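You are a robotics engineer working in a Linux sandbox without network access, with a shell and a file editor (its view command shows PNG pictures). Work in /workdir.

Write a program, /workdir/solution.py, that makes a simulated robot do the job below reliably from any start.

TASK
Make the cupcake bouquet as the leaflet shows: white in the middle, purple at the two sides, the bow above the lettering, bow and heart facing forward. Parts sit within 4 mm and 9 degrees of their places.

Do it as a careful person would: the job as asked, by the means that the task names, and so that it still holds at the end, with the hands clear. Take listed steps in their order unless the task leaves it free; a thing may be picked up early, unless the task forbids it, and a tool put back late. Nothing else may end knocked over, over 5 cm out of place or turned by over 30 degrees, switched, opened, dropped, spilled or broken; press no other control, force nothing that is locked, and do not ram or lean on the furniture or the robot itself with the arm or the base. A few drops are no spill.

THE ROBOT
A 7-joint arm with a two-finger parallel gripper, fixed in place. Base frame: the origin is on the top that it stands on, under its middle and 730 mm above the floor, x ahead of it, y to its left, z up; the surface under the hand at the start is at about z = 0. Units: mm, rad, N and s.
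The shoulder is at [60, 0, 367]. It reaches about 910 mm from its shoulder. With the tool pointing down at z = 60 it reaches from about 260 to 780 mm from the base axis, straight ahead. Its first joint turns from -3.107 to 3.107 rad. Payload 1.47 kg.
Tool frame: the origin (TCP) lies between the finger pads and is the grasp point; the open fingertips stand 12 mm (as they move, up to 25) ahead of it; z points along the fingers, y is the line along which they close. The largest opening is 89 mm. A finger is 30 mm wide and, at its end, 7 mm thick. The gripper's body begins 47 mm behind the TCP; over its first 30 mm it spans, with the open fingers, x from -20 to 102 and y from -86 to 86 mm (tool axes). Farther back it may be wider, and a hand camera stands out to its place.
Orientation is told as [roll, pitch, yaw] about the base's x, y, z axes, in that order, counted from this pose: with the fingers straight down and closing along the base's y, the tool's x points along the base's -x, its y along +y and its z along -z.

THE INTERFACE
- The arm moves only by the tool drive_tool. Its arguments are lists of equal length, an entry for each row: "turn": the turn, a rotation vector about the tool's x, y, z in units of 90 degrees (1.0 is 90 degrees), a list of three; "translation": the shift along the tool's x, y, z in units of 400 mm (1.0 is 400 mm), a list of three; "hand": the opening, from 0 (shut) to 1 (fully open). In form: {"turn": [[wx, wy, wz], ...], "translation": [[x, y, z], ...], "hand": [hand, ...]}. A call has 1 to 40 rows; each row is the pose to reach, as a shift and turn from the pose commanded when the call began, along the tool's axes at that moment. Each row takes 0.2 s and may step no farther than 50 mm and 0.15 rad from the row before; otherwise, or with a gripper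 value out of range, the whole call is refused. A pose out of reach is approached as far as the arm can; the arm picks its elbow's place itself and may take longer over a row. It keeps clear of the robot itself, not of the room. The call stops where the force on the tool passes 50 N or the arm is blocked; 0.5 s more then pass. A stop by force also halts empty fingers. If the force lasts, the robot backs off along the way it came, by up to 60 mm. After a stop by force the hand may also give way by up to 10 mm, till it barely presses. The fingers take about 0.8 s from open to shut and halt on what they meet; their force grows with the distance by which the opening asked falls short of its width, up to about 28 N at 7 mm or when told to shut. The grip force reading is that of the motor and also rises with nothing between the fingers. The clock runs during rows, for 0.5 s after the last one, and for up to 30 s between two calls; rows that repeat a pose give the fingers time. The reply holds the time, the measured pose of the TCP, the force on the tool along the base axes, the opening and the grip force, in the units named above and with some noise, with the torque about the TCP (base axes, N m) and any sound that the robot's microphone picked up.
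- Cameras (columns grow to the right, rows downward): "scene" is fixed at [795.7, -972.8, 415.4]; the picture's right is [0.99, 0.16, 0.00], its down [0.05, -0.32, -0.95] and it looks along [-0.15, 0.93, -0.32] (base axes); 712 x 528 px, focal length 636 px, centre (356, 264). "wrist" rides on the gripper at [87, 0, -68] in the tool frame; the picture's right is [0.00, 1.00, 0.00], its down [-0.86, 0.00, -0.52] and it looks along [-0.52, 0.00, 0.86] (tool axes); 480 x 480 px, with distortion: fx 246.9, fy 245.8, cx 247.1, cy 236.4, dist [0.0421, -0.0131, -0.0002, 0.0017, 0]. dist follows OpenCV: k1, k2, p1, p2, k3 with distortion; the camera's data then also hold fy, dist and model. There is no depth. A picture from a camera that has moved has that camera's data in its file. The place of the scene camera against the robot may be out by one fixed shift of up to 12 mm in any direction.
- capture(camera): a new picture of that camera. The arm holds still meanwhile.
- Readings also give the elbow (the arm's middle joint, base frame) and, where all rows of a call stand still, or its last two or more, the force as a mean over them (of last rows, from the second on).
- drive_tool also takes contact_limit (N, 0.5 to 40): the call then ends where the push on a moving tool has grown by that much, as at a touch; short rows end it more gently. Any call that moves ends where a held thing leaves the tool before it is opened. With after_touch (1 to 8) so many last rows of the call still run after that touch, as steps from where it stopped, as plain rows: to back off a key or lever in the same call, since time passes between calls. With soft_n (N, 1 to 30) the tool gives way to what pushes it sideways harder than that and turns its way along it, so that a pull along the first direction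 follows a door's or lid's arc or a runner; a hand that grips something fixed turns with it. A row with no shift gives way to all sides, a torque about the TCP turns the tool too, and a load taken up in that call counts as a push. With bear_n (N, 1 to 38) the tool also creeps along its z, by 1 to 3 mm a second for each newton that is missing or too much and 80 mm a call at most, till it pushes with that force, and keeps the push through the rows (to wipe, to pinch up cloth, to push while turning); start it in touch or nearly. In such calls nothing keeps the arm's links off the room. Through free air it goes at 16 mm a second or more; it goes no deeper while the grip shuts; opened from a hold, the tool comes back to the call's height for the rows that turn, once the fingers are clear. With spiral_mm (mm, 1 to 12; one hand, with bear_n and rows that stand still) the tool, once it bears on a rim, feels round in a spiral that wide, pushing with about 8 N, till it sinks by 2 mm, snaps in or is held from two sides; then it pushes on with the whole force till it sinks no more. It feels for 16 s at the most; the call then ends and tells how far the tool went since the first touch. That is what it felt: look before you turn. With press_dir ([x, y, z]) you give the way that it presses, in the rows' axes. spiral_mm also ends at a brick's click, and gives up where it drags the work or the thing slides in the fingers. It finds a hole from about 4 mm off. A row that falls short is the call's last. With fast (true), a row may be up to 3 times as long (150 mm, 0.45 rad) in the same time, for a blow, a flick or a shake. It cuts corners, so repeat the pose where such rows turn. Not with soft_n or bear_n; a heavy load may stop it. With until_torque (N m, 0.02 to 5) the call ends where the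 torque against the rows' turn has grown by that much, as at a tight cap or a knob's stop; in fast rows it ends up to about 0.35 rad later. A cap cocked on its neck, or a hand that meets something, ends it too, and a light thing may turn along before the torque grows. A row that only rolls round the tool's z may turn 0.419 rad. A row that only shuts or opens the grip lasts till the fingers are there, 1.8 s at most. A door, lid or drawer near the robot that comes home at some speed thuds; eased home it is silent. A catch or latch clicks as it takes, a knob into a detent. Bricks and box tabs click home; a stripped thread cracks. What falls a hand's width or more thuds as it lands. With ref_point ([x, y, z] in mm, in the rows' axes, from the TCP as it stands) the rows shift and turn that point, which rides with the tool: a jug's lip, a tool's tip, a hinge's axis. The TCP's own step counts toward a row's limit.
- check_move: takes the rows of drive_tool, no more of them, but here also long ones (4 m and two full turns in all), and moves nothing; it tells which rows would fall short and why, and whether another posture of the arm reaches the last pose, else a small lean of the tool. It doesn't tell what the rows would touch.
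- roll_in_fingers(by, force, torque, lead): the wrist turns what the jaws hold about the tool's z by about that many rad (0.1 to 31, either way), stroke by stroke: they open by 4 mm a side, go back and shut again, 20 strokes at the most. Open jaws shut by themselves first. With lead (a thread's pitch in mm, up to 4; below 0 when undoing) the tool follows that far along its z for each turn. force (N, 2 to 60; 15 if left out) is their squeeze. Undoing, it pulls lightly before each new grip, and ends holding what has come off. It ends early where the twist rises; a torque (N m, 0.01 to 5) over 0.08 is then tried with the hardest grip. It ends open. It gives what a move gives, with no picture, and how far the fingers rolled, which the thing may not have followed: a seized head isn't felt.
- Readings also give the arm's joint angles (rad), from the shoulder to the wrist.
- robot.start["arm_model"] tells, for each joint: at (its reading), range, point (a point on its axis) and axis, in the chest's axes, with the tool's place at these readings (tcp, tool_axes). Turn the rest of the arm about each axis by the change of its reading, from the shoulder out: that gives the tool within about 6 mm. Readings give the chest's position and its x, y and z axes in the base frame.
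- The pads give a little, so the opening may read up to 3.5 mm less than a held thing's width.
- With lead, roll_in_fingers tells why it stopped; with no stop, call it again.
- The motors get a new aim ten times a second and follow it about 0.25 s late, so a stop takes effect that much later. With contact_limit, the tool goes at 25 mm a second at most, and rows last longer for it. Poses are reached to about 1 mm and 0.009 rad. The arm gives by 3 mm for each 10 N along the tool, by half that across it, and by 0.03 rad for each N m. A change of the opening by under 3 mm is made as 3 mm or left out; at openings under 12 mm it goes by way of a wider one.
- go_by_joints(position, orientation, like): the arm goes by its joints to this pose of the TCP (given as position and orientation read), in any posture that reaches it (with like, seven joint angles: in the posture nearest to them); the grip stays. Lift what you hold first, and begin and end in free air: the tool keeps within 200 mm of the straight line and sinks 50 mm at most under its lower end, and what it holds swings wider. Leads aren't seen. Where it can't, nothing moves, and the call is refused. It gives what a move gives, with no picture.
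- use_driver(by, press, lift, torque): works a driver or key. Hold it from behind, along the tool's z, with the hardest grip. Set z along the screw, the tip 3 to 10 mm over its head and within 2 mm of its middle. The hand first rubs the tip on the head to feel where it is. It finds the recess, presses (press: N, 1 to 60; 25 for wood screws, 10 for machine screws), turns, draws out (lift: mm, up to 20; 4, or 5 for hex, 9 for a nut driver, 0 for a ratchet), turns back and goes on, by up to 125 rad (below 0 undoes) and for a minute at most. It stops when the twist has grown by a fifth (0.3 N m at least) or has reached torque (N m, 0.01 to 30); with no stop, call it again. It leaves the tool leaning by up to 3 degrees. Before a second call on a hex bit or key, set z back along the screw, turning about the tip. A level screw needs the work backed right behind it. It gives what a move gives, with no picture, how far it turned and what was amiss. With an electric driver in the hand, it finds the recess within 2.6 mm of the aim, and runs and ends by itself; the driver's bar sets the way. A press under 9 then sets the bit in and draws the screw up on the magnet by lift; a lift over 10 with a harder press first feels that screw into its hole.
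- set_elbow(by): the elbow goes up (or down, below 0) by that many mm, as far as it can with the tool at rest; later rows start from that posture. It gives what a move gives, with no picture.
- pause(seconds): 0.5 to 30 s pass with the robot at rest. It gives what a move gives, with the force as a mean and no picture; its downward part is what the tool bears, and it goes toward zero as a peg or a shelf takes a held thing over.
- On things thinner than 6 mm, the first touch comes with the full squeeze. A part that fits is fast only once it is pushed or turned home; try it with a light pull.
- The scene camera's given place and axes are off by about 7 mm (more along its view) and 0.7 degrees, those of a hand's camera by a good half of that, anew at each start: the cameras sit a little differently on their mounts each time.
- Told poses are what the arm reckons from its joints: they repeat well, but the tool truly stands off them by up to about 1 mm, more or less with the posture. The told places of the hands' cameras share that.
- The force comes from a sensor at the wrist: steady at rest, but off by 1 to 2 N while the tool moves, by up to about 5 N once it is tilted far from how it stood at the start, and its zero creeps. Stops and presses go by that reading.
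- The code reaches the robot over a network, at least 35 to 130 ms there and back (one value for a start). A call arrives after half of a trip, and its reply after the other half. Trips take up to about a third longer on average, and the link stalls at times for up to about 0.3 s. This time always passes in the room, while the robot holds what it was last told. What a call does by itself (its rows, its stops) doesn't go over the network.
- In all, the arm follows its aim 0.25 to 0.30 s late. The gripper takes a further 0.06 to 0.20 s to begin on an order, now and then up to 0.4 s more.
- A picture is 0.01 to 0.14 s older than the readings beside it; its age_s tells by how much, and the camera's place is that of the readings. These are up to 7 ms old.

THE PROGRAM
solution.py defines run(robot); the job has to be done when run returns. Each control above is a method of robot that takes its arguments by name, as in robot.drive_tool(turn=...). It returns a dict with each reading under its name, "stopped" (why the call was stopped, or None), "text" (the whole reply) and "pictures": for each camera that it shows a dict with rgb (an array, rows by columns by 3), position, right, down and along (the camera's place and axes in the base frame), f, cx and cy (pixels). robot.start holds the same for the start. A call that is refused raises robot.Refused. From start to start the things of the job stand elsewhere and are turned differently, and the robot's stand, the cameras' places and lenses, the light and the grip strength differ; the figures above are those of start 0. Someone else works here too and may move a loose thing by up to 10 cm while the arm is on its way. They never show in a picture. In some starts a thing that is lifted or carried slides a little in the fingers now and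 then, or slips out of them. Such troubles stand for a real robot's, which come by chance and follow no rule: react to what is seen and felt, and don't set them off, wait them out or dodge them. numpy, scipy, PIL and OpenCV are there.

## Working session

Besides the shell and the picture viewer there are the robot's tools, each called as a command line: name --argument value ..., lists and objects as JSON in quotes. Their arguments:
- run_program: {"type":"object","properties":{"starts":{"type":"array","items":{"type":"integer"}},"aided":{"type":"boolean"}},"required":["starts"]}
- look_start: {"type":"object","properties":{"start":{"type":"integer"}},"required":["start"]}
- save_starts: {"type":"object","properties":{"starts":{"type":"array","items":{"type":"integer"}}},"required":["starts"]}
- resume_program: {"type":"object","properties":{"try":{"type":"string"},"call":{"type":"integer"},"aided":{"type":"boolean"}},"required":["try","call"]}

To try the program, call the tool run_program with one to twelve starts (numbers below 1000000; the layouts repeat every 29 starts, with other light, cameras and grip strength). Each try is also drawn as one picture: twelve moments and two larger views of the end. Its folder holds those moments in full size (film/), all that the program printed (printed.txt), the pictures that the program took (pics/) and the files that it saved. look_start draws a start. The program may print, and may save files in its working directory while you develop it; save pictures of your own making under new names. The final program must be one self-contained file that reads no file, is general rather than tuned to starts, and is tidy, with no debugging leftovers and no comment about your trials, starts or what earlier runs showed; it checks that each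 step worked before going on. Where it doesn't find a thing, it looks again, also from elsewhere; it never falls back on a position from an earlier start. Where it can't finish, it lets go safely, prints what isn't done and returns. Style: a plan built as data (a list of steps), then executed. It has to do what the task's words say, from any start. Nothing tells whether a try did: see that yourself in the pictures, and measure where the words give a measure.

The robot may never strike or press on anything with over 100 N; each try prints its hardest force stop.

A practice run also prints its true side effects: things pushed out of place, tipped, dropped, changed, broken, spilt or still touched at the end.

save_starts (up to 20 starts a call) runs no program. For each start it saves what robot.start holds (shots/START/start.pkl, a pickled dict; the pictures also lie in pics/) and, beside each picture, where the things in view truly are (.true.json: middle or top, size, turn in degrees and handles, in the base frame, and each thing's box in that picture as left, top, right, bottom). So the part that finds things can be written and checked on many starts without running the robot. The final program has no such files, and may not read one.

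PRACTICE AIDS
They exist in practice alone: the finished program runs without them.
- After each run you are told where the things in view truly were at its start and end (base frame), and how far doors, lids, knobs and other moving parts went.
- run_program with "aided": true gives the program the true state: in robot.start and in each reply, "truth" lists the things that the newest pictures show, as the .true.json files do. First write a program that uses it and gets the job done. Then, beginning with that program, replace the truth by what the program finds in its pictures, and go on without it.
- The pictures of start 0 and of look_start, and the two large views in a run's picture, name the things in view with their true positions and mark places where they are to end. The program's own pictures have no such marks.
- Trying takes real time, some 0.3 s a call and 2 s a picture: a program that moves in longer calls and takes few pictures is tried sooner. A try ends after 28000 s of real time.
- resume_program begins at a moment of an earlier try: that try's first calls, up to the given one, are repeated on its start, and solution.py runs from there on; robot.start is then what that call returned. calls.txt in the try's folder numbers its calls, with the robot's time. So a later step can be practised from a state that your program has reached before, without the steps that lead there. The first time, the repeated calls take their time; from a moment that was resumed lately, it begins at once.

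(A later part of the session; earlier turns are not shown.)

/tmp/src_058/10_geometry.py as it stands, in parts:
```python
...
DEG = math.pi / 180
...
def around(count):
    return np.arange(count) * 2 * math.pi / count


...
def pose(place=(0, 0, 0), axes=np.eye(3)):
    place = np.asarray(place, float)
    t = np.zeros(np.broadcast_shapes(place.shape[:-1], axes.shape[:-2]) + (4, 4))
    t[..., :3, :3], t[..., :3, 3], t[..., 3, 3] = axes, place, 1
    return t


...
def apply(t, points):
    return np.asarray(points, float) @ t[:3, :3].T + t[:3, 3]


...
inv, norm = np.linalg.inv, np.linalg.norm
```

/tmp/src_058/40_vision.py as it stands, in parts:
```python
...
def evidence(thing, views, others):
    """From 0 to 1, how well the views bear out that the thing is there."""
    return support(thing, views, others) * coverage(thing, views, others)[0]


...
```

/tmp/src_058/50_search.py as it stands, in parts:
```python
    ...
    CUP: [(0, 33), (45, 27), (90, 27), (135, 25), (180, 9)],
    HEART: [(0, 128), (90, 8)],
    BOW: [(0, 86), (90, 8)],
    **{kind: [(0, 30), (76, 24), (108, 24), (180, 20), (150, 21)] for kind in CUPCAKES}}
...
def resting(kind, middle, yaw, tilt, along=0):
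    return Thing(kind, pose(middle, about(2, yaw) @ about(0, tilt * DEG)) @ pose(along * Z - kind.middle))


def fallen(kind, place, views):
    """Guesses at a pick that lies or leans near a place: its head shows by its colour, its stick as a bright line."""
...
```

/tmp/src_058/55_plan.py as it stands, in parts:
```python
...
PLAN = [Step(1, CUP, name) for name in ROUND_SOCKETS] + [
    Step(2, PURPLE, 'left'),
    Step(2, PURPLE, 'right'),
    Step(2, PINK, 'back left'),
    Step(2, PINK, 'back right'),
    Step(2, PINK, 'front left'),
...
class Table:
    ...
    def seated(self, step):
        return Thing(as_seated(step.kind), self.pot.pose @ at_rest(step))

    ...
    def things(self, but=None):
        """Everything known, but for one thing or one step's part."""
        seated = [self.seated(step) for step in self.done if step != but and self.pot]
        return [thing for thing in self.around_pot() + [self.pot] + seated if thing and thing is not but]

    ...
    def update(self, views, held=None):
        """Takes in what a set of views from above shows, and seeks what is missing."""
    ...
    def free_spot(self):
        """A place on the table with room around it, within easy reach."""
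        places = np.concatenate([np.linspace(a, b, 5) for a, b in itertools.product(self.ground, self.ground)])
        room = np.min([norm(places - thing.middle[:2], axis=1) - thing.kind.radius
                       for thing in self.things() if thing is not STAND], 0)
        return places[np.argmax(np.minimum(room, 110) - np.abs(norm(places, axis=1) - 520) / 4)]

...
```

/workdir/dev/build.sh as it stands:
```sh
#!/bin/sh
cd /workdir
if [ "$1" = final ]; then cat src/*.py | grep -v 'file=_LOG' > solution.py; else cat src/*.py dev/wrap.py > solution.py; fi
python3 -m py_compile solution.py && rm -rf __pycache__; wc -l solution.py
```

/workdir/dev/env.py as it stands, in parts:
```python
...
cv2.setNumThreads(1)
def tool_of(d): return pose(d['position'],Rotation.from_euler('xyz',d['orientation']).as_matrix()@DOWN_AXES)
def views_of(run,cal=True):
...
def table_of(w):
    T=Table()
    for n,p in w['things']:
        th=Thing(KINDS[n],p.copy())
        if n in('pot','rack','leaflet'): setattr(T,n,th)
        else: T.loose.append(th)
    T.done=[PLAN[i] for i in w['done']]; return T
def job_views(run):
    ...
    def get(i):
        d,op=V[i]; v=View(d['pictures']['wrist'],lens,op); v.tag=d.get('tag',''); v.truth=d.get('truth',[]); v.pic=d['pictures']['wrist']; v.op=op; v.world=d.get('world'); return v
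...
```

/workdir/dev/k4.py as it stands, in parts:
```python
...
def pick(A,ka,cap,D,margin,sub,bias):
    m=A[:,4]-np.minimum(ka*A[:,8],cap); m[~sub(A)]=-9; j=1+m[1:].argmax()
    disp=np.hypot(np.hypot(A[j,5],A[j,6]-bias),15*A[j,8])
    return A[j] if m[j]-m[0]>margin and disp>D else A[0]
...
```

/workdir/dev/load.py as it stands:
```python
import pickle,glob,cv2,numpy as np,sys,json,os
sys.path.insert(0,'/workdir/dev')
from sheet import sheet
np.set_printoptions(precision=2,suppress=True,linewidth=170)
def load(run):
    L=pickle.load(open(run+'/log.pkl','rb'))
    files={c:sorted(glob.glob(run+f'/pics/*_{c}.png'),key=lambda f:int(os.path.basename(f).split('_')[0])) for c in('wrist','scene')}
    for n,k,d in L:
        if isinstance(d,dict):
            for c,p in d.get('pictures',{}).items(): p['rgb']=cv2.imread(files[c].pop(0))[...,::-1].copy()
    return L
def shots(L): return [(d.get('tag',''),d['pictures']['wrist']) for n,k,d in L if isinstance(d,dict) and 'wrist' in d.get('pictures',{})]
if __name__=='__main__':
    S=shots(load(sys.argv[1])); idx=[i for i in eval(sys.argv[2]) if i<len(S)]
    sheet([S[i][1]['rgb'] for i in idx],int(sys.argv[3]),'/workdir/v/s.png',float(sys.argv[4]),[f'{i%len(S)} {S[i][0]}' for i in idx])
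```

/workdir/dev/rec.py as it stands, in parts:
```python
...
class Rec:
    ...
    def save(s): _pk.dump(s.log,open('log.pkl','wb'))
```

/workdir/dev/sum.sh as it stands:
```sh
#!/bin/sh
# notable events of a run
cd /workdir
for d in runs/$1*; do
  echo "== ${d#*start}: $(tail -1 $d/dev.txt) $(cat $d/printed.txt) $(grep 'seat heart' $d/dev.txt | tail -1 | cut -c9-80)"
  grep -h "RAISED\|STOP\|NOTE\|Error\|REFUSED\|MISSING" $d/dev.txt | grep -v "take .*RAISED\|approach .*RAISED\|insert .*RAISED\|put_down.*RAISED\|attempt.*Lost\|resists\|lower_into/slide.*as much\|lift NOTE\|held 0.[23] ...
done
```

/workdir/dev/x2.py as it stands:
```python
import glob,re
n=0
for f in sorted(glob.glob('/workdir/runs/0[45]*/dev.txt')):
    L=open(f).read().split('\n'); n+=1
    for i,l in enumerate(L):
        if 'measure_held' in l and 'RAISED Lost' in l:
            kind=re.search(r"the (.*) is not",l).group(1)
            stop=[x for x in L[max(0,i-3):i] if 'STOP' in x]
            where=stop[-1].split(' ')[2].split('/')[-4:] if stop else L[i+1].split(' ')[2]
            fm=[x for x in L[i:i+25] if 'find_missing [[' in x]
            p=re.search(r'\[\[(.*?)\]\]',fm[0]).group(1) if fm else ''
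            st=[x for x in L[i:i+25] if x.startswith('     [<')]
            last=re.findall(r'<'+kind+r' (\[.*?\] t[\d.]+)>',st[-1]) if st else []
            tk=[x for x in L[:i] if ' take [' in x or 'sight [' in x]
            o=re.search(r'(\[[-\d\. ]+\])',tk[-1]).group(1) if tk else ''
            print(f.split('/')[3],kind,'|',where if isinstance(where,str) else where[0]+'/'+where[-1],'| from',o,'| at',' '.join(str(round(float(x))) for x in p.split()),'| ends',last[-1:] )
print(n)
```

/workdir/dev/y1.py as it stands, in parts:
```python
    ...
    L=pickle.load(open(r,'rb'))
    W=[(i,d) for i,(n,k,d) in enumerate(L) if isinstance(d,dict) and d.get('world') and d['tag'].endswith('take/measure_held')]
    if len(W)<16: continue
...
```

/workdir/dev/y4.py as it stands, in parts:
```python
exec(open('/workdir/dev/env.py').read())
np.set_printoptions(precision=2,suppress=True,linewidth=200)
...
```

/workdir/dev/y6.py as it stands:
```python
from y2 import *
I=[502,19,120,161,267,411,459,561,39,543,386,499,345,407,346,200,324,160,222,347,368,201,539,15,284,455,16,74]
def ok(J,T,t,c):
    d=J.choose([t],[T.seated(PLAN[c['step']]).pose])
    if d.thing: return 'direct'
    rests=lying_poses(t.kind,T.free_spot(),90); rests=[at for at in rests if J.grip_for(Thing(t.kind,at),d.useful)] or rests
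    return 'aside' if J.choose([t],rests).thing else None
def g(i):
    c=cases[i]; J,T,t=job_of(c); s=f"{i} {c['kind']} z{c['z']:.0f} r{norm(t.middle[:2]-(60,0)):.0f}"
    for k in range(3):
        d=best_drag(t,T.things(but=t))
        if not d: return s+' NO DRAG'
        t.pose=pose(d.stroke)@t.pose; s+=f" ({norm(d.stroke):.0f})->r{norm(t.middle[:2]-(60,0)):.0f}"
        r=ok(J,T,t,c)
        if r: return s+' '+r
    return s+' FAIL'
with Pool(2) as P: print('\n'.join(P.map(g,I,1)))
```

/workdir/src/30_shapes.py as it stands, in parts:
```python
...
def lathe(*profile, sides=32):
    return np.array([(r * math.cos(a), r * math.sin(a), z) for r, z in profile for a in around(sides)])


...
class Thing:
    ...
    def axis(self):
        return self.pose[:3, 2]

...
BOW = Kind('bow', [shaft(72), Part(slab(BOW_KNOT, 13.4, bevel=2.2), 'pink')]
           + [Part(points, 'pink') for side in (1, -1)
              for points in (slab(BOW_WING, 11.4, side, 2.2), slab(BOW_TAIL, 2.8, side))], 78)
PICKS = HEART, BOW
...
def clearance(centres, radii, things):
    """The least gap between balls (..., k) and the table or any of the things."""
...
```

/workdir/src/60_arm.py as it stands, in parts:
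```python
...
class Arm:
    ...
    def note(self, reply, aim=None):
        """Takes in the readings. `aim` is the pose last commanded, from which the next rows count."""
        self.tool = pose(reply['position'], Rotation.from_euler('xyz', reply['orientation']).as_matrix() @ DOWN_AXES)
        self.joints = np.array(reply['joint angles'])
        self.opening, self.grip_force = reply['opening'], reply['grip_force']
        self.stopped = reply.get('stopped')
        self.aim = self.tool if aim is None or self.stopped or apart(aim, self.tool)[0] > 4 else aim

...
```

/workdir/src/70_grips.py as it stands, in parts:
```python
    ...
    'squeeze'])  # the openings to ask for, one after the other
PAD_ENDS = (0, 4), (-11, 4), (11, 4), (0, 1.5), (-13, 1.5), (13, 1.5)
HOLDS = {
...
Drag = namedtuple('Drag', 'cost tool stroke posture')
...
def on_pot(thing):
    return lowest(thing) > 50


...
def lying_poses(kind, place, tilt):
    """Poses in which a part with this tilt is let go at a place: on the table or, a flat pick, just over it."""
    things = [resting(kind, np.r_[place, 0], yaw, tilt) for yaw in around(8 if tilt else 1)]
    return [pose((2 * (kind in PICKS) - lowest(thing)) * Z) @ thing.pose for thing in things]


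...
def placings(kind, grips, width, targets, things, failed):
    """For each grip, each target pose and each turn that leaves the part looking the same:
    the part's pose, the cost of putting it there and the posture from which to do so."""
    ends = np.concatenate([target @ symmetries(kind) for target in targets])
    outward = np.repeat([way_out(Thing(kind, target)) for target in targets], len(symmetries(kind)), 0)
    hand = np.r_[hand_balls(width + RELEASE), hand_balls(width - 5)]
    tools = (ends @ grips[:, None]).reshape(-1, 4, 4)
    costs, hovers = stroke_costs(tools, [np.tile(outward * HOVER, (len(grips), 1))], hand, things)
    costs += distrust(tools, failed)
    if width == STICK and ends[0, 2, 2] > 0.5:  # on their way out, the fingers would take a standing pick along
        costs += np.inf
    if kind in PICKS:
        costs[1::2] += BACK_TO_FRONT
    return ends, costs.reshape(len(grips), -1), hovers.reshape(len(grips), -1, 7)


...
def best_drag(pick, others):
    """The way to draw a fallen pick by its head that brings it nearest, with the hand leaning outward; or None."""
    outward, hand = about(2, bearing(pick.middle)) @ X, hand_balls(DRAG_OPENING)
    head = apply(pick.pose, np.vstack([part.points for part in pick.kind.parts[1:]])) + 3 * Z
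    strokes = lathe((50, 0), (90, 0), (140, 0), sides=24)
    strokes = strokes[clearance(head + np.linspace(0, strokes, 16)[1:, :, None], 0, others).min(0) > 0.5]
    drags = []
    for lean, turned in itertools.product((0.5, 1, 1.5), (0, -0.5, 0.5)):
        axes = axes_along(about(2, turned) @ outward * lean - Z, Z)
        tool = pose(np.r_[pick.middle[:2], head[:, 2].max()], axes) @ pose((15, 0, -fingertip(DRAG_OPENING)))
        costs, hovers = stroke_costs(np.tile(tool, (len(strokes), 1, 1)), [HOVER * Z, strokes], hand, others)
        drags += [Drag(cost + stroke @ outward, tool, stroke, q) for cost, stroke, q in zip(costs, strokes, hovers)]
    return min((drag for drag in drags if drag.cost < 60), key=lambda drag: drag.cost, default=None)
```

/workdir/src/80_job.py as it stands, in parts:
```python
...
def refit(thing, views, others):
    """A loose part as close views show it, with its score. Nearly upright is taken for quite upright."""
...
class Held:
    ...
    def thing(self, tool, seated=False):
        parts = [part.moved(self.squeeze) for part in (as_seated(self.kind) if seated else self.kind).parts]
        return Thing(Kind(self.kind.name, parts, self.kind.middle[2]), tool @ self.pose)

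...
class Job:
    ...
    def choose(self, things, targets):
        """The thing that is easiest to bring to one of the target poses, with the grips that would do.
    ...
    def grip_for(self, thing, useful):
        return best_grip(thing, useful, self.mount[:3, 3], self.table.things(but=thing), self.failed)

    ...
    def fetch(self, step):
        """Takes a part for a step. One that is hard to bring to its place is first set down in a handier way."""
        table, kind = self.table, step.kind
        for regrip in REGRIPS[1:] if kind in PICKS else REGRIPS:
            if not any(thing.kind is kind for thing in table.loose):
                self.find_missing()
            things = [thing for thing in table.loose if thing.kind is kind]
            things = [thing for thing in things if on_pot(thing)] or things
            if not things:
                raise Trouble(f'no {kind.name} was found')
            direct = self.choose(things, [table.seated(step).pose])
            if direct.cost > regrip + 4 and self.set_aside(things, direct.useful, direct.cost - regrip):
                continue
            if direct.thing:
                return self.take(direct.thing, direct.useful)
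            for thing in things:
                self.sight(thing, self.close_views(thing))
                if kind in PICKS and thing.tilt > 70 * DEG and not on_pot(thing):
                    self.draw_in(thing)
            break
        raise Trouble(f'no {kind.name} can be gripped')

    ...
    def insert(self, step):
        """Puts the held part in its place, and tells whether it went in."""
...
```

```bash
cd /workdir; cat > dev/x1.py <<'E'
exec(open('/workdir/dev/env.py').read())
np.set_printoptions(precision=2,suppress=True,linewidth=200)
G=job_views('/workdir/runs/065_start150')
for i in [*range(189,199)]:
    n,k,d=G.L[i]
    if isinstance(d,dict) and d.get('position'): print(i,d['tag'].split('/')[-1],d.get('position'),d.get('opening'),d.get('grip_force'),d.get('force'),d.get('time_s'),(d.get('stopped') or '')[:30])
for r in ('062','065'):
  for i,(n,k,d) in enumerate(load(f'/workdir/runs/{r}_start150')):
    if isinstance(d,dict) and d.get('tag','').endswith('take/measure_held'):
        h=d['world']['held']; P=apply(inv(h[1]),np.array([(-15,0,24.6),(15,0,24.6)])); print(r,i,h[0],P.ravel())
ims=[]
for i in [k for k in G.all if 186<k<210]:
    v=G(i); im=v.pic['rgb'].copy(); cv2.putText(im,str(i),(5,20),0,0.7,(255,255,0),2); ims.append(cv2.resize(im,(400,400)))
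while len(ims)%4: ims.append(ims[0]*0)
from PIL import Image
Image.fromarray(np.vstack([np.hstack(ims[j:j+4]) for j in range(0,len(ims),4)])).save('v/x1.png')
E
python3 dev/x1.py
```

```text
189 slide [575.0, -380.0, 31.5] 21.3 0.0 [0.0, -0.4, 0.2] 885.3 
191 grip [574.9, -380.1, 31.4] 6.0 24.2 [-0.1, -0.5, 0.3] 887.0 
192 await_steady_grip [575.0, -380.1, 31.5] 6.0 24.3 [-0.1, -0.4, 0.2] 888.1 
193 await_steady_grip [575.0, -380.1, 31.5] 6.0 23.6 [0.1, -0.4, 0.2] 889.4 
194 slide [574.9, -380.5, 81.3] 6.0 23.8 [0.0, -0.2, 0.2] 891.1 
196 swing [591.4, -368.3, 145.3] 0.0 2.1 [0.3, -0.6, 0.4] 892.4 
197 swing [591.1, -368.6, 144.4] 0.0 19.3 [0.1, -0.5, -0.2] 893.1 the held thing left the tool; 
062 14 heart [ 11.51   0.   101.04 -17.47   0.   108.81]
062 68 heart [ 0.    1.84 59.05  0.    1.84 89.05]
062 98 heart [-0.   -2.55 73.61  0.   23.43 58.61]
062 128 bow [ 15.02   0.    66.25 -14.98   0.    66.25]
062 190 bow [-0.   -2.66 34.46  0.   23.32 19.46]
065 14 heart [ 11.36   0.   100.5  -17.62   0.   108.27]
065 69 heart [ 0.    1.36 29.74  0.    1.36 59.74]
065 102 heart [ -0.    -1.66 106.08   0.     6.1  135.05]
065 139 bow [ 14.22   0.    66.72 -15.78   0.    66.72]
065 195 bow [ -0.   -12.86   9.7    0.     2.14  35.68]
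```

View /workdir/v/x1.png

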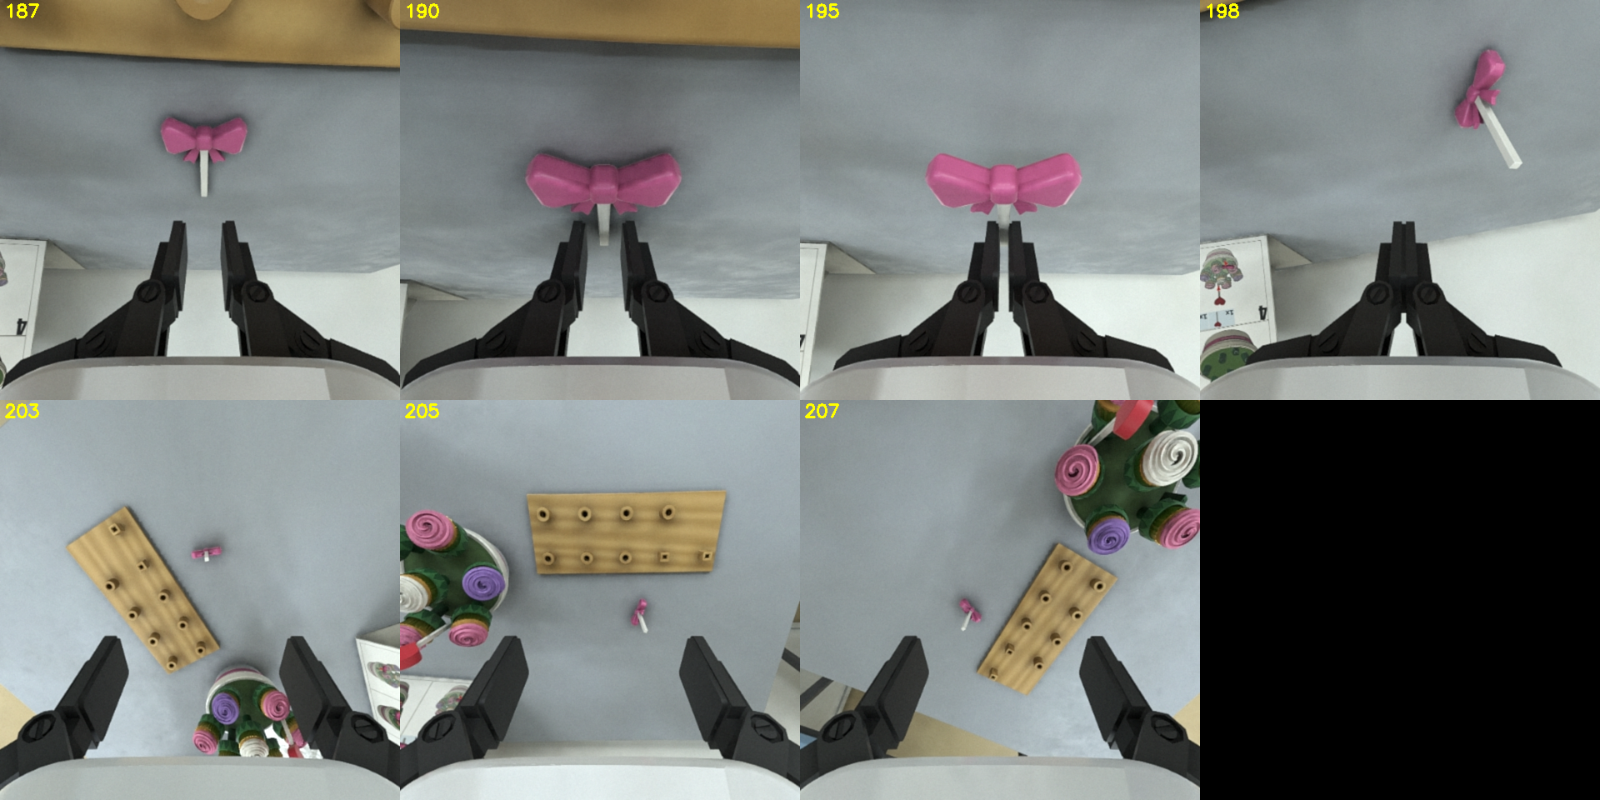

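```bash
cd /workdir; cat > /tmp/e.py <<'E'
import sys; sys.path.insert(0,'/workdir/dev'); from ed import *
sub('src/70_grips.py',"(0, 1.5), (-13, 1.5), (13, 1.5)","(0, 3), (-13, 3), (13, 3)",
"""    drags = []
""","""    rings = pick.middle + strokes[:, None] + lathe((55, 0), sides=12)
    worth = -strokes @ outward - 250 * (clearance(rings[:, :, None], 0, others) < 0).mean(1)
    drags = []
""",
"""        drags += [Drag(cost + stroke @ outward, tool, stroke, q) for cost, stroke, q in zip(costs, strokes, hovers)]
    return min((drag for drag in drags if drag.cost < 60), key=lambda drag: drag.cost, default=None)
""","""        drags += [Drag(costs[i] - worth[i], tool, strokes[i], hovers[i]) for i in np.flatnonzero(costs < np.inf)]
    return min(drags, key=lambda drag: drag.cost, default=None)
""","that brings it nearest, with the hand leaning outward; or None.","to a near and free place, with the hand leaning outward; or None.")
sub('src/50_search.py',"HEART: [(0, 128), (90, 8)]","HEART: [(0, 128), (90, 8), (180, 15)]","BOW: [(0, 86), (90, 8)]","BOW: [(0, 86), (90, 8), (180, 13)]",
"""        if kind in PICKS:
            starts = fallen(kind, middle, seeing) if tilt else [resting(kind, middle, yaw, 0) for yaw in around(16)[:8]]
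""","""        if kind in PICKS and tilt == 90:
            starts = fallen(kind, middle, seeing)
        elif kind in PICKS:
            starts = [resting(kind, middle, yaw, tilt) for yaw in around(16)[:8]]
""")
sub('src/80_job.py',"if kind in PICKS and thing.tilt > 70 * DEG and not on_pot(thing):","if kind in PICKS and abs(thing.axis[2]) < 0.4 and not on_pot(thing):")
E
python3 /tmp/e.py; cat > dev/x4.py <<'E'
exec(open('/workdir/dev/env.py').read())
np.set_printoptions(precision=2,suppress=True,linewidth=200)
G=job_views('/workdir/runs/065_start150')
V=[G(i) for i in (203,205,207)]; T=table_of(V[0].world)
T.update(V); h=T.loose[0]; print(h.middle,h.tilt/DEG,evidence(h,V,T.things(but=h)),refit(h,V,T.things(but=h))[1])
T.ground=[np.array([500.,0]),np.array([300.,-100]),np.array([550,-400.])]
J=Job.__new__(Job); J.table=T; J.failed=[]; J.mount=pose((87,0,-68))
d=J.choose([h],[T.seated(PLAN[15]).pose])
rests=lying_poses(BOW,T.free_spot(),90); rests=[at for at in rests if J.grip_for(Thing(BOW,at),d.useful)] or rests
a=J.choose([h],rests); print(d.cost,a.cost,J.grip_for(h,a.useful))
E
python3 dev/x4.py; cd dev; sed -i 's/^I=.*/R=pickle.load(open("\/tmp\/res.pkl","rb")); I=[i for i,c in enumerate(cases) if c["kind"] in("heart","bow") and R[i]=="none"]/; s/^    for k in range(3):/    r=ok(J,T,t,c)\n    if r: return s+" at once "+r\n    for k in range(3):/' y6.py; timeout 550 python3 y6.py > /tmp/o.txt; grep -c "at once" /tmp/o.txt; grep -c "direct\|aside" /tmp/o.txt;  grep -v "direct\|aside" /tmp/o.txt
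```

```text
[ 670.06 -369.3    14.98] 179.8121153628057 0.76345194746519 0.7650429195493094
inf 74.88385137558859 Grip(cost=np.float64(74.88385137558859), hold=Hold(cost=25, width=5.6, turns=(90, 270), height=35, lean=135, spots=((0, 4), (-11, 4), (11, 4), (0, 3), (-13, 3), (13, 3)), squeeze=(0,)), tool=array([[ -0.  ,   1.  ,   0.  ,  -0.  ],
       [ -0.71,  -0.  ,   0.71, -22.29],
       [  0.71,   0.  ,   0.71,  28.26],
       [  0.  ,   0.  ,   0.  ,   1.  ]]), opening=21.6, posture=array([-0.11,  0.77, -0.47,  1.84,  2.26,  0.36,  1.03]))
41
62
16 heart z0 r852 NO DRAG
74 heart z0 r861 NO DRAG
222 heart z8 r813 NO DRAG
386 heart z0 r497 NO DRAG
407 heart z8 r752 NO DRAG
499 heart z8 r681 NO DRAG
502 bow z0 r287 NO DRAG
```

```bash
cd /workdir; dev/build.sh; awk 'length>120' src/*.py | grep -v _LOG
```

```text
2033 solution.py
```

run_program --starts '[153,150,181,182,183,184,185,186]'

```text
start 153: the program ran to its end; ended at 716 s after 546 calls; force stops 0; side effects: none; picture: runs/066_start153/film.png
truly, at the start (base frame, mm): bouquet pot middle [403.0, 106.0, 59.0], turned 82.0 degrees; green stem cup middle [307.0, 569.0, 27.0], turned -34.0 degrees; green stem cup middle [98.0, 359.0, 19.0], turned 149.0 degrees; green stem cup middle [404.0, 443.0, 29.0], turned -83.0 degrees; green stem cup middle [339.0, 365.0, 29.0], turned -83.0 degrees; green stem cup middle [250.0, 180.0, 19.0], turned -118.0 degrees; green stem cup middle [420.0, 304.0, 29.0], turned -83.0 degrees; green stem cup middle [412.0, 374.0, 29.0], turned -83.0 degrees; white rose cupcake middle [183.0, -107.0, 28.0], turned 179.0 degrees; purple rose cupcake middle [509.0, -223.0, 24.0], turned 129.0 degrees; pink rose cupcake middle [184.0, -37.0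, 28.0], turned -87.0 degrees; pink rose cupcake middle [181.0, -247.0, 28.0], turned -40.0 degrees; purple rose cupcake middle [258.0, -38.0, 28.0], turned 7.0 degrees; pink rose cupcake middle [182.0, -177.0, 28.0], turned 54.0 degrees; pink rose cupcake middle [438.0, -84.0, 24.0], turned 175.0 degrees; pink bow pick middle [395.0, 513.0, 55.0], turned -83.0 degrees
truly, at the end (base frame, mm): bouquet pot middle [426.0, 157.0, 59.0], turned 82.0 degrees; green stem cup middle [370.0, 199.0, 99.0], turned -130.0 degrees; green stem cup middle [361.0, 133.0, 99.0], turned -178.0 degrees; green stem cup middle [484.0, 182.0, 99.0], turned -57.0 degrees; green stem cup middle [413.0, 92.0, 99.0], turned -100.0 degrees; green stem cup middle [422.0, 158.0, 117.0], turned -131.0 degrees; green stem cup middle [432.0, 223.0, 99.0], turned -93.0 degrees; green stem cup middle [475.0, 116.0, 99.0], turned -143.0 degrees; white rose cupcake middle [423.0, 159.0, 145.0], turned -116.0 degrees; purple rose cupcake middle [411.0, 78.0, 124.0], turned 71.0 degrees; pink rose cupcake middle [496.0, 187.0, 124.0], turned -156.0 degrees; pink rose cupcake middle [348.0, 128.0, 124.0], turned 54.0 degrees; purple rose cupcake middle [433.0, 237.0, 124.0], turned 20.0 degrees; pink rose cupcake middle [485.0, 108.0, 124.0], turned 141.0 degrees; pink rose cupcake middle [360.0, 207.0, 124.0], turned -158.0 degrees; pink bow pick middle [518.0, 143.0, 112.0], turned 82.0 degrees

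start 150: the program ran to its end; ended at 722 s after 523 calls; force stops 0; side effects: none; picture: runs/066_start150/film.png
truly, at the start (base frame, mm): bouquet pot middle [356.0, -272.0, 59.0], turned -176.0 degrees; green stem cup middle [710.0, -181.0, 29.0], turned -180.0 degrees; green stem cup middle [640.0, -181.0, 29.0], turned -180.0 degrees; green stem cup middle [531.0, -426.0, 19.0], turned -64.0 degrees; green stem cup middle [570.0, -181.0, 29.0], turned -180.0 degrees; green stem cup middle [475.0, -62.0, 19.0], turned -159.0 degrees; green stem cup middle [473.0, -238.0, 20.0], turned -105.0 degrees; green stem cup middle [570.0, -255.0, 29.0], turned -180.0 degrees; white rose cupcake middle [101.0, -250.0, 28.0], turned 115.0 degrees; purple rose cupcake middle [69.0, -347.0, 28.0], turned 162.0 degrees; pink rose cupcake middle [344.0, -114.0, 24.0], turned 72.0 degrees; pink rose cupcake middle [-26.0, -309.0, 28.0], turned -104.0 degrees; purple rose cupcake middle [196.0, -288.0, 28.0], turned -57.0 degrees; pink rose cupcake middle [38.0, -280.0, 28.0], turned -10.0 degrees; pink rose cupcake middle [132.0, -317.0, 28.0], turned 37.0 degrees; pink bow pick middle [710.0, -255.0, 55.0], turned -180.0 degrees
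truly, at the end (base frame, mm): bouquet pot middle [356.0, -272.0, 59.0], turned -176.0 degrees; green stem cup middle [356.0, -275.0, 117.0], turned 93.0 degrees; green stem cup middle [393.0, -331.0, 99.0], turned -164.0 degrees; green stem cup middle [326.0, -335.0, 99.0], turned -64.0 degrees; green stem cup middle [385.0, -216.0, 99.0], turned 161.0 degrees; green stem cup middle [319.0, -220.0, 99.0], turned -150.0 degrees; green stem cup middle [290.0, -279.0, 99.0], turned -135.0 degrees; green stem cup middle [422.0, -271.0, 99.0], turned 150.0 degrees; white rose cupcake middle [357.0, -276.0, 145.0], turned -177.0 degrees; purple rose cupcake middle [436.0, -271.0, 124.0], turned -80.0 degrees; pink rose cupcake middle [312.0, -208.0, 124.0], turned 9.0 degrees; pink rose cupcake middle [320.0, -346.0, 124.0], turned -6.0 degrees; purple rose cupcake middle [276.0, -281.0, 124.0], turned -4.0 degrees; pink rose cupcake middle [391.0, -203.0, 124.0], turned 88.0 degrees; pink rose cupcake middle [400.0, -342.0, 124.0], turned 115.0 degrees; pink bow pick middle [349.0, -178.0, 112.0], turned -176.0 degrees

start 181: the program ran to its end; ended at 670 s after 522 calls; force stops 0; side effects: none; picture: runs/066_start181/film.png
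truly, at the start (base frame, mm): bouquet pot middle [339.0, 144.0, 59.0], turned -121.0 degrees; green stem cup middle [608.0, 414.0, 29.0], turned -125.0 degrees; green stem cup middle [567.0, 357.0, 29.0], turned -125.0 degrees; green stem cup middle [699.0, 198.0, 19.0], turned -161.0 degrees; green stem cup middle [527.0, 300.0, 29.0], turned -125.0 degrees; green stem cup middle [486.0, 242.0, 29.0], turned -125.0 degrees; green stem cup middle [478.0, -3.0, 19.0], turned 3.0 degrees; green stem cup middle [646.0, 122.0, 19.0], turned 18.0 degrees; white rose cupcake middle [216.0, -87.0, 28.0], turned 126.0 degrees; purple rose cupcake middle [185.0, -229.0, 28.0], turned -144.0 degrees; pink rose cupcake middle [273.0, -46.0, 28.0], turned -140.0 degrees; pink rose cupcake middle [102.0, -168.0, 28.0], turned -93.0 degrees; purple rose cupcake middle [539.0, -78.0, 24.0], turned 150.0 degrees; pink rose cupcake middle [159.0, -127.0, 28.0], turned 1.0 degrees; pink rose cupcake middle [311.0, -128.0, 28.0], turned 174.0 degrees; pink bow pick middle [668.0, 371.0, 55.0], turned -125.0 degrees
truly, at the end (base frame, mm): bouquet pot middle [339.0, 144.0, 59.0], turned -121.0 degrees; green stem cup middle [341.0, 142.0, 117.0], turned 146.0 degrees; green stem cup middle [309.0, 200.0, 99.0], turned -152.0 degrees; green stem cup middle [307.0, 85.0, 99.0], turned -54.0 degrees; green stem cup middle [376.0, 199.0, 99.0], turned -61.0 degrees; green stem cup middle [374.0, 84.0, 99.0], turned -164.0 degrees; green stem cup middle [275.0, 143.0, 99.0], turned 73.0 degrees; green stem cup middle [408.0, 141.0, 99.0], turned 72.0 degrees; white rose cupcake middle [342.0, 142.0, 145.0], turned 174.0 degrees; purple rose cupcake middle [301.0, 73.0, 124.0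], turned -34.0 degrees; pink rose cupcake middle [380.0, 72.0, 124.0], turned -108.0 degrees; pink rose cupcake middle [303.0, 212.0, 124.0], turned 50.0 degrees; purple rose cupcake middle [383.0, 211.0, 124.0], turned -141.0 degrees; pink rose cupcake middle [262.0, 143.0, 124.0], turned 71.0 degrees; pink rose cupcake middle [421.0, 141.0, 124.0], turned -94.0 degrees; pink bow pick middle [258.0, 192.0, 112.0], turned -121.0 degrees

start 182: the program ran to its end; ended at 749 s after 572 calls; force stops 0; side effects: none; picture: runs/066_start182/film.png
truly, at the start (base frame, mm): bouquet pot middle [403.0, 106.0, 59.0], turned 82.0 degrees; green stem cup middle [307.0, 569.0, 27.0], turned -34.0 degrees; green stem cup middle [404.0, 443.0, 29.0], turned -83.0 degrees; green stem cup middle [339.0, 365.0, 29.0], turned -83.0 degrees; green stem cup middle [250.0, 180.0, 19.0], turned -118.0 degrees; green stem cup middle [420.0, 304.0, 29.0], turned -83.0 degrees; green stem cup middle [412.0, 374.0, 29.0], turned -83.0 degrees; white rose cupcake middle [183.0, -107.0, 28.0], turned 179.0 degrees; purple rose cupcake middle [509.0, -223.0, 24.0], turned 129.0 degrees; pink rose cupcake middle [184.0, -37.0, 28.0], turned -87.0 degrees; pink rose cupcake middle [181.0, -247.0, 28.0], turned -40.0 degrees; purple rose cupcake middle [258.0, -38.0, 28.0], turned 7.0 degrees; pink rose cupcake middle [182.0, -177.0, 28.0], turned 54.0 degrees; pink rose cupcake middle [438.0, -84.0, 24.0], turned 175.0 degrees; pink bow pick middle [395.0, 513.0, 55.0], turned -83.0 degrees; red heart pick middle [387.0, 587.0, 76.0], turned -83.0 degrees
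truly, at the end (base frame, mm): bouquet pot middle [403.0, 106.0, 59.0], turned 82.0 degrees; green stem cup middle [409.0, 172.0, 99.0], turned -41.0 degrees; green stem cup middle [400.0, 106.0, 117.0], turned 137.0 degrees; green stem cup middle [390.0, 40.0, 99.0], turned 145.0 degrees; green stem cup middle [461.0, 131.0, 99.0], turned -46.0 degrees; green stem cup middle [338.0, 81.0, 99.0], turned 148.0 degrees; green stem cup middle [348.0, 147.0, 99.0], turned -134.0 degrees; green stem cup middle [452.0, 65.0, 99.0], turned -102.0 degrees; white rose cupcake middle [400.0, 107.0, 145.0], turned -68.0 degrees; purple rose cupcake middle [388.0, 27.0, 124.0], turned 153.0 degrees; pink rose cupcake middle [474.0, 136.0, 124.0], turned -62.0 degrees; pink rose cupcake middle [337.0, 156.0, 124.0], turned 102.0 degrees; purple rose cupcake middle [412.0, 186.0, 124.0], turned 28.0 degrees; pink rose cupcake middle [326.0, 76.0, 124.0], turned 130.0 degrees; pink rose cupcake middle [463.0, 57.0, 124.0], turned -167.0 degrees; pink bow pick middle [496.0, 93.0, 112.0], turned 82.0 degrees

start 183: the program ran to its end; ended at 778 s after 573 calls; force stops 0; side effects: none; picture: runs/066_start183/film.png
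truly, at the start (base frame, mm): bouquet pot middle [459.0, -31.0, 59.0], turned 37.0 degrees; green stem cup middle [664.0, 306.0, 29.0], turned -137.0 degrees; green stem cup middle [612.0, 258.0, 29.0], turned -137.0 degrees; green stem cup middle [793.0, 21.0, 19.0], turned 86.0 degrees; green stem cup middle [561.0, 210.0, 29.0], turned -137.0 degrees; green stem cup middle [510.0, 162.0, 29.0], turned -137.0 degrees; green stem cup middle [560.0, 108.0, 29.0], turned -137.0 degrees; green stem cup middle [641.0, 47.0, 19.0], turned -127.0 degrees; white rose cupcake middle [232.0, -147.0, 28.0], turned 140.0 degrees; purple rose cupcake middle [355.0, -421.0, 24.0], turned -42.0 degrees; pink rose cupcake middle [277.0, -93.0, 28.0], turned -126.0 degrees; pink rose cupcake middle [143.0, -255.0, 28.0], turned -79.0 degrees; purple rose cupcake middle [350.0, -126.0, 28.0], turned 61.0 degrees; pink rose cupcake middle [187.0, -201.0, 28.0], turned 15.0 degrees; pink rose cupcake middle [438.0, -236.0, 24.0], turned -106.0 degrees; pink bow pick middle [714.0, 251.0, 55.0], turned -137.0 degrees
truly, at the end (base frame, mm): bouquet pot middle [459.0, -31.0, 59.0], turned 37.0 degrees; green stem cup middle [518.0, -54.0, 99.0], turned -171.0 degrees; green stem cup middle [465.0, -94.0, 99.0], turned 157.0 degrees; green stem cup middle [457.0, -28.0, 117.0], turned 134.0 degrees; green stem cup middle [448.0, 38.0, 99.0], turned -148.0 degrees; green stem cup middle [404.0, -68.0, 99.0], turned 176.0 degrees; green stem cup middle [395.0, -3.0, 99.0], turned -71.0 degrees; green stem cup middle [509.0, 12.0, 99.0], turned -102.0 degrees; white rose cupcake middle [458.0, -29.0, 145.0], turned 140.0 degrees; purple rose cupcake middle [520.0, 20.0, 124.0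], turned 48.0 degrees; pink rose cupcake middle [531.0, -59.0, 124.0], turned -126.0 degrees; pink rose cupcake middle [447.0, 52.0, 124.0], turned 18.0 degrees; purple rose cupcake middle [393.0, -76.0, 124.0], turned 147.0 degrees; pink rose cupcake middle [466.0, -108.0, 124.0], turned 111.0 degrees; pink rose cupcake middle [383.0, 3.0, 124.0], turned -23.0 degrees; pink bow pick middle [515.0, -106.0, 112.0], turned 37.0 degrees

start 184: the program ran to its end; ended at 637 s after 494 calls; force stops 0; side effects: none; picture: runs/066_start184/film.png
truly, at the start (base frame, mm): bouquet pot middle [466.0, -189.0, 59.0], turned 176.0 degrees; green stem cup middle [701.0, -86.0, 19.0], turned 19.0 degrees; green stem cup middle [740.0, -181.0, 29.0], turned -180.0 degrees; green stem cup middle [740.0, -255.0, 29.0], turned -180.0 degrees; green stem cup middle [670.0, -181.0, 29.0], turned -180.0 degrees; green stem cup middle [600.0, -181.0, 29.0], turned -180.0 degrees; green stem cup middle [600.0, -255.0, 29.0], turned -180.0 degrees; green stem cup middle [559.0, -353.0, 19.0], turned 117.0 degrees; white rose cupcake middle [194.0, -248.0, 28.0], turned 63.0 degrees; purple rose cupcake middle [98.0, -283.0, 28.0], turned 110.0 degrees; pink rose cupcake middle [376.0, -43.0, 24.0], turned 7.0 degrees; pink rose cupcake middle [69.0, -185.0, 28.0], turned -156.0 degrees; purple rose cupcake middle [222.0, -346.0, 28.0], turned -109.0 degrees; pink rose cupcake middle [131.0, -217.0, 28.0], turned -62.0 degrees; pink rose cupcake middle [160.0, -314.0, 28.0], turned -15.0 degrees; pink bow pick middle [810.0, -255.0, 55.0], turned -180.0 degrees
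truly, at the end (base frame, mm): bouquet pot middle [466.0, -190.0, 59.0], turned 176.0 degrees; green stem cup middle [532.0, -197.0, 99.0], turned 50.0 degrees; green stem cup middle [437.0, -133.0, 99.0], turned 51.0 degrees; green stem cup middle [466.0, -193.0, 117.0], turned -127.0 degrees; green stem cup middle [503.0, -137.0, 99.0], turned 146.0 degrees; green stem cup middle [429.0, -248.0, 99.0], turned 132.0 degrees; green stem cup middle [400.0, -188.0, 99.0], turned -157.0 degrees; green stem cup middle [495.0, -252.0, 99.0], turned 146.0 degrees; white rose cupcake middle [467.0, -193.0, 145.0], turned 107.0 degrees; purple rose cupcake middle [386.0, -187.0, 124.0], turned 95.0 degrees; pink rose cupcake middle [422.0, -259.0, 124.0], turned -21.0 degrees; pink rose cupcake middle [431.0, -120.0, 124.0], turned -50.0 degrees; purple rose cupcake middle [545.0, -198.0, 124.0], turned -103.0 degrees; pink rose cupcake middle [510.0, -126.0, 124.0], turned -34.0 degrees; pink rose cupcake middle [500.0, -265.0, 124.0], turned 90.0 degrees; pink bow pick middle [472.0, -96.0, 112.0], turned 176.0 degrees

start 185: the program ran to its end; ended at 889 s after 654 calls; force stops 0; side effects: none; picture: runs/066_start185/film.png
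truly, at the start (base frame, mm): bouquet pot middle [442.0, -74.0, 59.0], turned -135.0 degrees; green stem cup middle [726.0, 307.0, 15.0], turned 149.0 degrees; green stem cup middle [475.0, 322.0, 19.0], turned 139.0 degrees; green stem cup middle [721.0, 113.0, 29.0], turned -133.0 degrees; green stem cup middle [396.0, 229.0, 19.0], turned -72.0 degrees; green stem cup middle [265.0, 89.0, 19.0], turned -51.0 degrees; green stem cup middle [638.0, -21.0, 20.0], turned 138.0 degrees; green stem cup middle [645.0, 111.0, 24.0], turned 20.0 degrees; white rose cupcake middle [175.0, -172.0, 28.0], turned 148.0 degrees; purple rose cupcake middle [230.0, -316.0, 26.0], turned -115.0 degrees; pink rose cupcake middle [211.0, -112.0, 28.0], turned -118.0 degrees; pink rose cupcake middle [101.0, -291.0, 28.0], turned -71.0 degrees; purple rose cupcake middle [292.0, -127.0, 28.0], turned -23.0 degrees; pink rose cupcake middle [138.0, -232.0, 28.0], turned 23.0 degrees; pink rose cupcake middle [417.0, -243.0, 24.0], turned -7.0 degrees; pink bow pick middle [769.0, 164.0, 55.0], turned -133.0 degrees
truly, at the end (base frame, mm): bouquet pot middle [442.0, -75.0, 59.0], turned -135.0 degrees; green stem cup middle [380.0, -60.0, 99.0], turned 165.0 degrees; green stem cup middle [427.0, -13.0, 99.0], turned 117.0 degrees; green stem cup middle [462.0, -141.0, 99.0], turned -150.0 degrees; green stem cup middle [398.0, -124.0, 99.0], turned -105.0 degrees; green stem cup middle [509.0, -93.0, 99.0], turned -15.0 degrees; green stem cup middle [491.0, -30.0, 99.0], turned -87.0 degrees; green stem cup middle [444.0, -76.0, 117.0], turned -123.0 degrees; white rose cupcake middle [445.0, -77.0, 145.0], turned -120.0 degrees; purple rose cupcake middle [501.0, -20.0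, 124.0], turned -26.0 degrees; pink rose cupcake middle [367.0, -56.0, 124.0], turned -92.0 degrees; pink rose cupcake middle [466.0, -153.0, 124.0], turned 25.0 degrees; purple rose cupcake middle [388.0, -134.0, 124.0], turned 59.0 degrees; pink rose cupcake middle [423.0, 0.0, 124.0], turned 142.0 degrees; pink rose cupcake middle [522.0, -97.0, 124.0], turned -6.0 degrees; pink bow pick middle [376.0, -9.0, 112.0], turned -134.0 degrees

start 186: the program ran to its end; ended at 662 s after 511 calls; force stops 0; side effects: none; picture: runs/066_start186/film.png
truly, at the start (base frame, mm): bouquet pot middle [470.0, -49.0, 59.0], turned 53.0 degrees; green stem cup middle [553.0, 379.0, 19.0], turned -124.0 degrees; green stem cup middle [477.0, 203.0, 19.0], turned -93.0 degrees; green stem cup middle [668.0, 166.0, 29.0], turned -135.0 degrees; green stem cup middle [566.0, 169.0, 29.0], turned -135.0 degrees; green stem cup middle [517.0, 119.0, 29.0], turned -135.0 degrees; green stem cup middle [643.0, -23.0, 19.0], turned 29.0 degrees; green stem cup middle [619.0, 117.0, 29.0], turned -135.0 degrees; white rose cupcake middle [223.0, -130.0, 28.0], turned 145.0 degrees; purple rose cupcake middle [258.0, -375.0, 24.0], turned 50.0 degrees; pink rose cupcake middle [262.0, -72.0, 28.0], turned -121.0 degrees; pink rose cupcake middle [152.0, -310.0, 26.0], turned -112.0 degrees; purple rose cupcake middle [301.0, -144.0, 28.0], turned 74.0 degrees; pink rose cupcake middle [183.0, -187.0, 28.0], turned 20.0 degrees; pink rose cupcake middle [406.0, -228.0, 24.0], turned -124.0 degrees; pink bow pick middle [718.0, 216.0, 55.0], turned -135.0 degrees
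truly, at the end (base frame, mm): bouquet pot middle [470.0, -49.0, 59.0], turned 53.0 degrees; green stem cup middle [428.0, -100.0, 99.0], turned 140.0 degrees; green stem cup middle [468.0, -47.0, 117.0], turned -136.0 degrees; green stem cup middle [534.0, -55.0, 99.0], turned -122.0 degrees; green stem cup middle [402.0, -39.0, 99.0], turned -153.0 degrees; green stem cup middle [442.0, 14.0, 99.0], turned -153.0 degrees; green stem cup middle [508.0, 6.0, 99.0], turned 56.0 degrees; green stem cup middle [493.0, -109.0, 99.0], turned -161.0 degrees; white rose cupcake middle [469.0, -48.0, 145.0], turned 166.0 degrees; purple rose cupcake middle [516.0, 18.0, 124.0], turned 159.0 degrees; pink rose cupcake middle [547.0, -57.0, 124.0], turned -124.0 degrees; pink rose cupcake middle [389.0, -37.0, 124.0], turned -33.0 degrees; purple rose cupcake middle [419.0, -111.0, 124.0], turned 69.0 degrees; pink rose cupcake middle [499.0, -121.0, 124.0], turned 128.0 degrees; pink rose cupcake middle [437.0, 26.0, 124.0], turned 20.0 degrees; pink bow pick middle [545.0, -106.0, 112.0], turned 53.0 degrees
```

```bash
cd /workdir; dev/sum.sh 066 170 | grep -v "close_on/grip stopped\|views_of/go\|   held" | head -70; sed -i 's#runs/0\[45\]\*#runs/066*#' dev/x2.py; python3 dev/x2.py
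```

```text
== 150: real 1168 cpu 88 calls 524 pics 138  heart back 3 score 0.76 tilt 0.4 0.4 [ 0.15 -0.06 -0.08] 
294 STOP fetch/take/withdraw/slide stopped in row 1: the held thing left the tool
== 153: real 1228 cpu 142 calls 547 pics 136  heart back 3 score 0.66 tilt 1.5 1.6 [ 0.44 -3.79  0.38] 
c383 p100 attempt [pink cupcake@front right] RAISED Trouble('the hand did not get to the pink cupcake')
428 STOP fetch/set_aside/take/withdraw/slide stopped in row 1: the held thing left the tool
434 STOP fetch/set_aside/put_down/let_down/slide stopped in row 36: TOUCH
451 STOP fetch/take/withdraw/slide stopped in row 1: the held thing left the tool
== 181: real 1118 cpu 72 calls 523 pics 136  heart back 3 score 0.73 tilt 2.4 2.4 [-5.22 -0.57 -0.65] 
405 STOP fetch/take/withdraw/slide stopped in row 5: the held thing left the tool
435 STOP fetch/take/withdraw/slide stopped in row 5: the held thing left the tool
== 182: real 1179 cpu 83 calls 573 pics 144  heart back 3 score 0.72 tilt 0.1 0.3 [ 0.02 -0.21  0.44] 
415 STOP fetch/set_aside/put_down/let_down/slide stopped in row 36: TOUCH
465 STOP fetch/set_aside/put_down/let_down/slide stopped in row 35: TOUCH
== 183: real 1488 cpu 233 calls 574 pics 149  heart back 3 score 0.60 tilt 0.4 1.0 [-0.04 -0.07  0.1 ] 
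426 STOP fetch/take/withdraw/slide stopped in row 5: the held thing left the tool
c427 p109 measure_held [] RAISED Lost('the white cupcake is not where it was')
MISSING ['white cupcake']
475 STOP fetch/take/withdraw/slide stopped in row 1: the held thing left the tool
== 184: real 1223 cpu 157 calls 495 pics 131  heart back 3 score 0.76 tilt 0.8 0.8 [ 0.29 -0.35  0.14] 
== 185: real 1508 cpu 226 calls 655 pics 168  heart back 3 score 0.77 tilt 0.1 0.6 [-0.1  -0.13  0.19] 
c39 p17 sight [<stem cup [473.9 320.8  27.9] t0.1> [V V]] RAISED Lost('the stem cup is not where it was')
c267 p83 attempt [purple cupcake@left] RAISED Trouble('the purple cupcake has shifted')
529 STOP insert/hover_over/go_to_work/go/travel/<genexpr>/swing the held thing left the tool
c535 p140 measure_held [] RAISED Lost('the heart is not where it was')
c572 p150 locate_seat [heart@back [V]] RAISED Lost('the pot is not where it was')
587 REFUSED insert/hover_over/go_to_work/go/travel/<genexpr>/swing it found no way there; nothing moved [573. -42. 252.] [ 0.26  0.06 -0.22  2.57  0.51 -0.2   1.02]
== 186: real 1217 cpu 145 calls 512 pics 134  heart back 3 score 0.74 tilt 1.7 1.7 [-0.11  0.16 -0.22] 
   seat pink cupcake back right 1 score 0.54 tilt 6.6 6.6 [-0.32 -1.23  4.19] NOTE
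066_start183 white cupcake | fetch/slide | from [ 230.5 -145.5   29.9] | at 230 -146 80 | ends ['[ 229.2 -147.1   31.7] t1.7']
066_start185 heart | go/swing | from [818.6 217.7 127.9] | at 492 -122 264 | ends ['[ 726.7 -104.4    4.4] t89.8']
8
```

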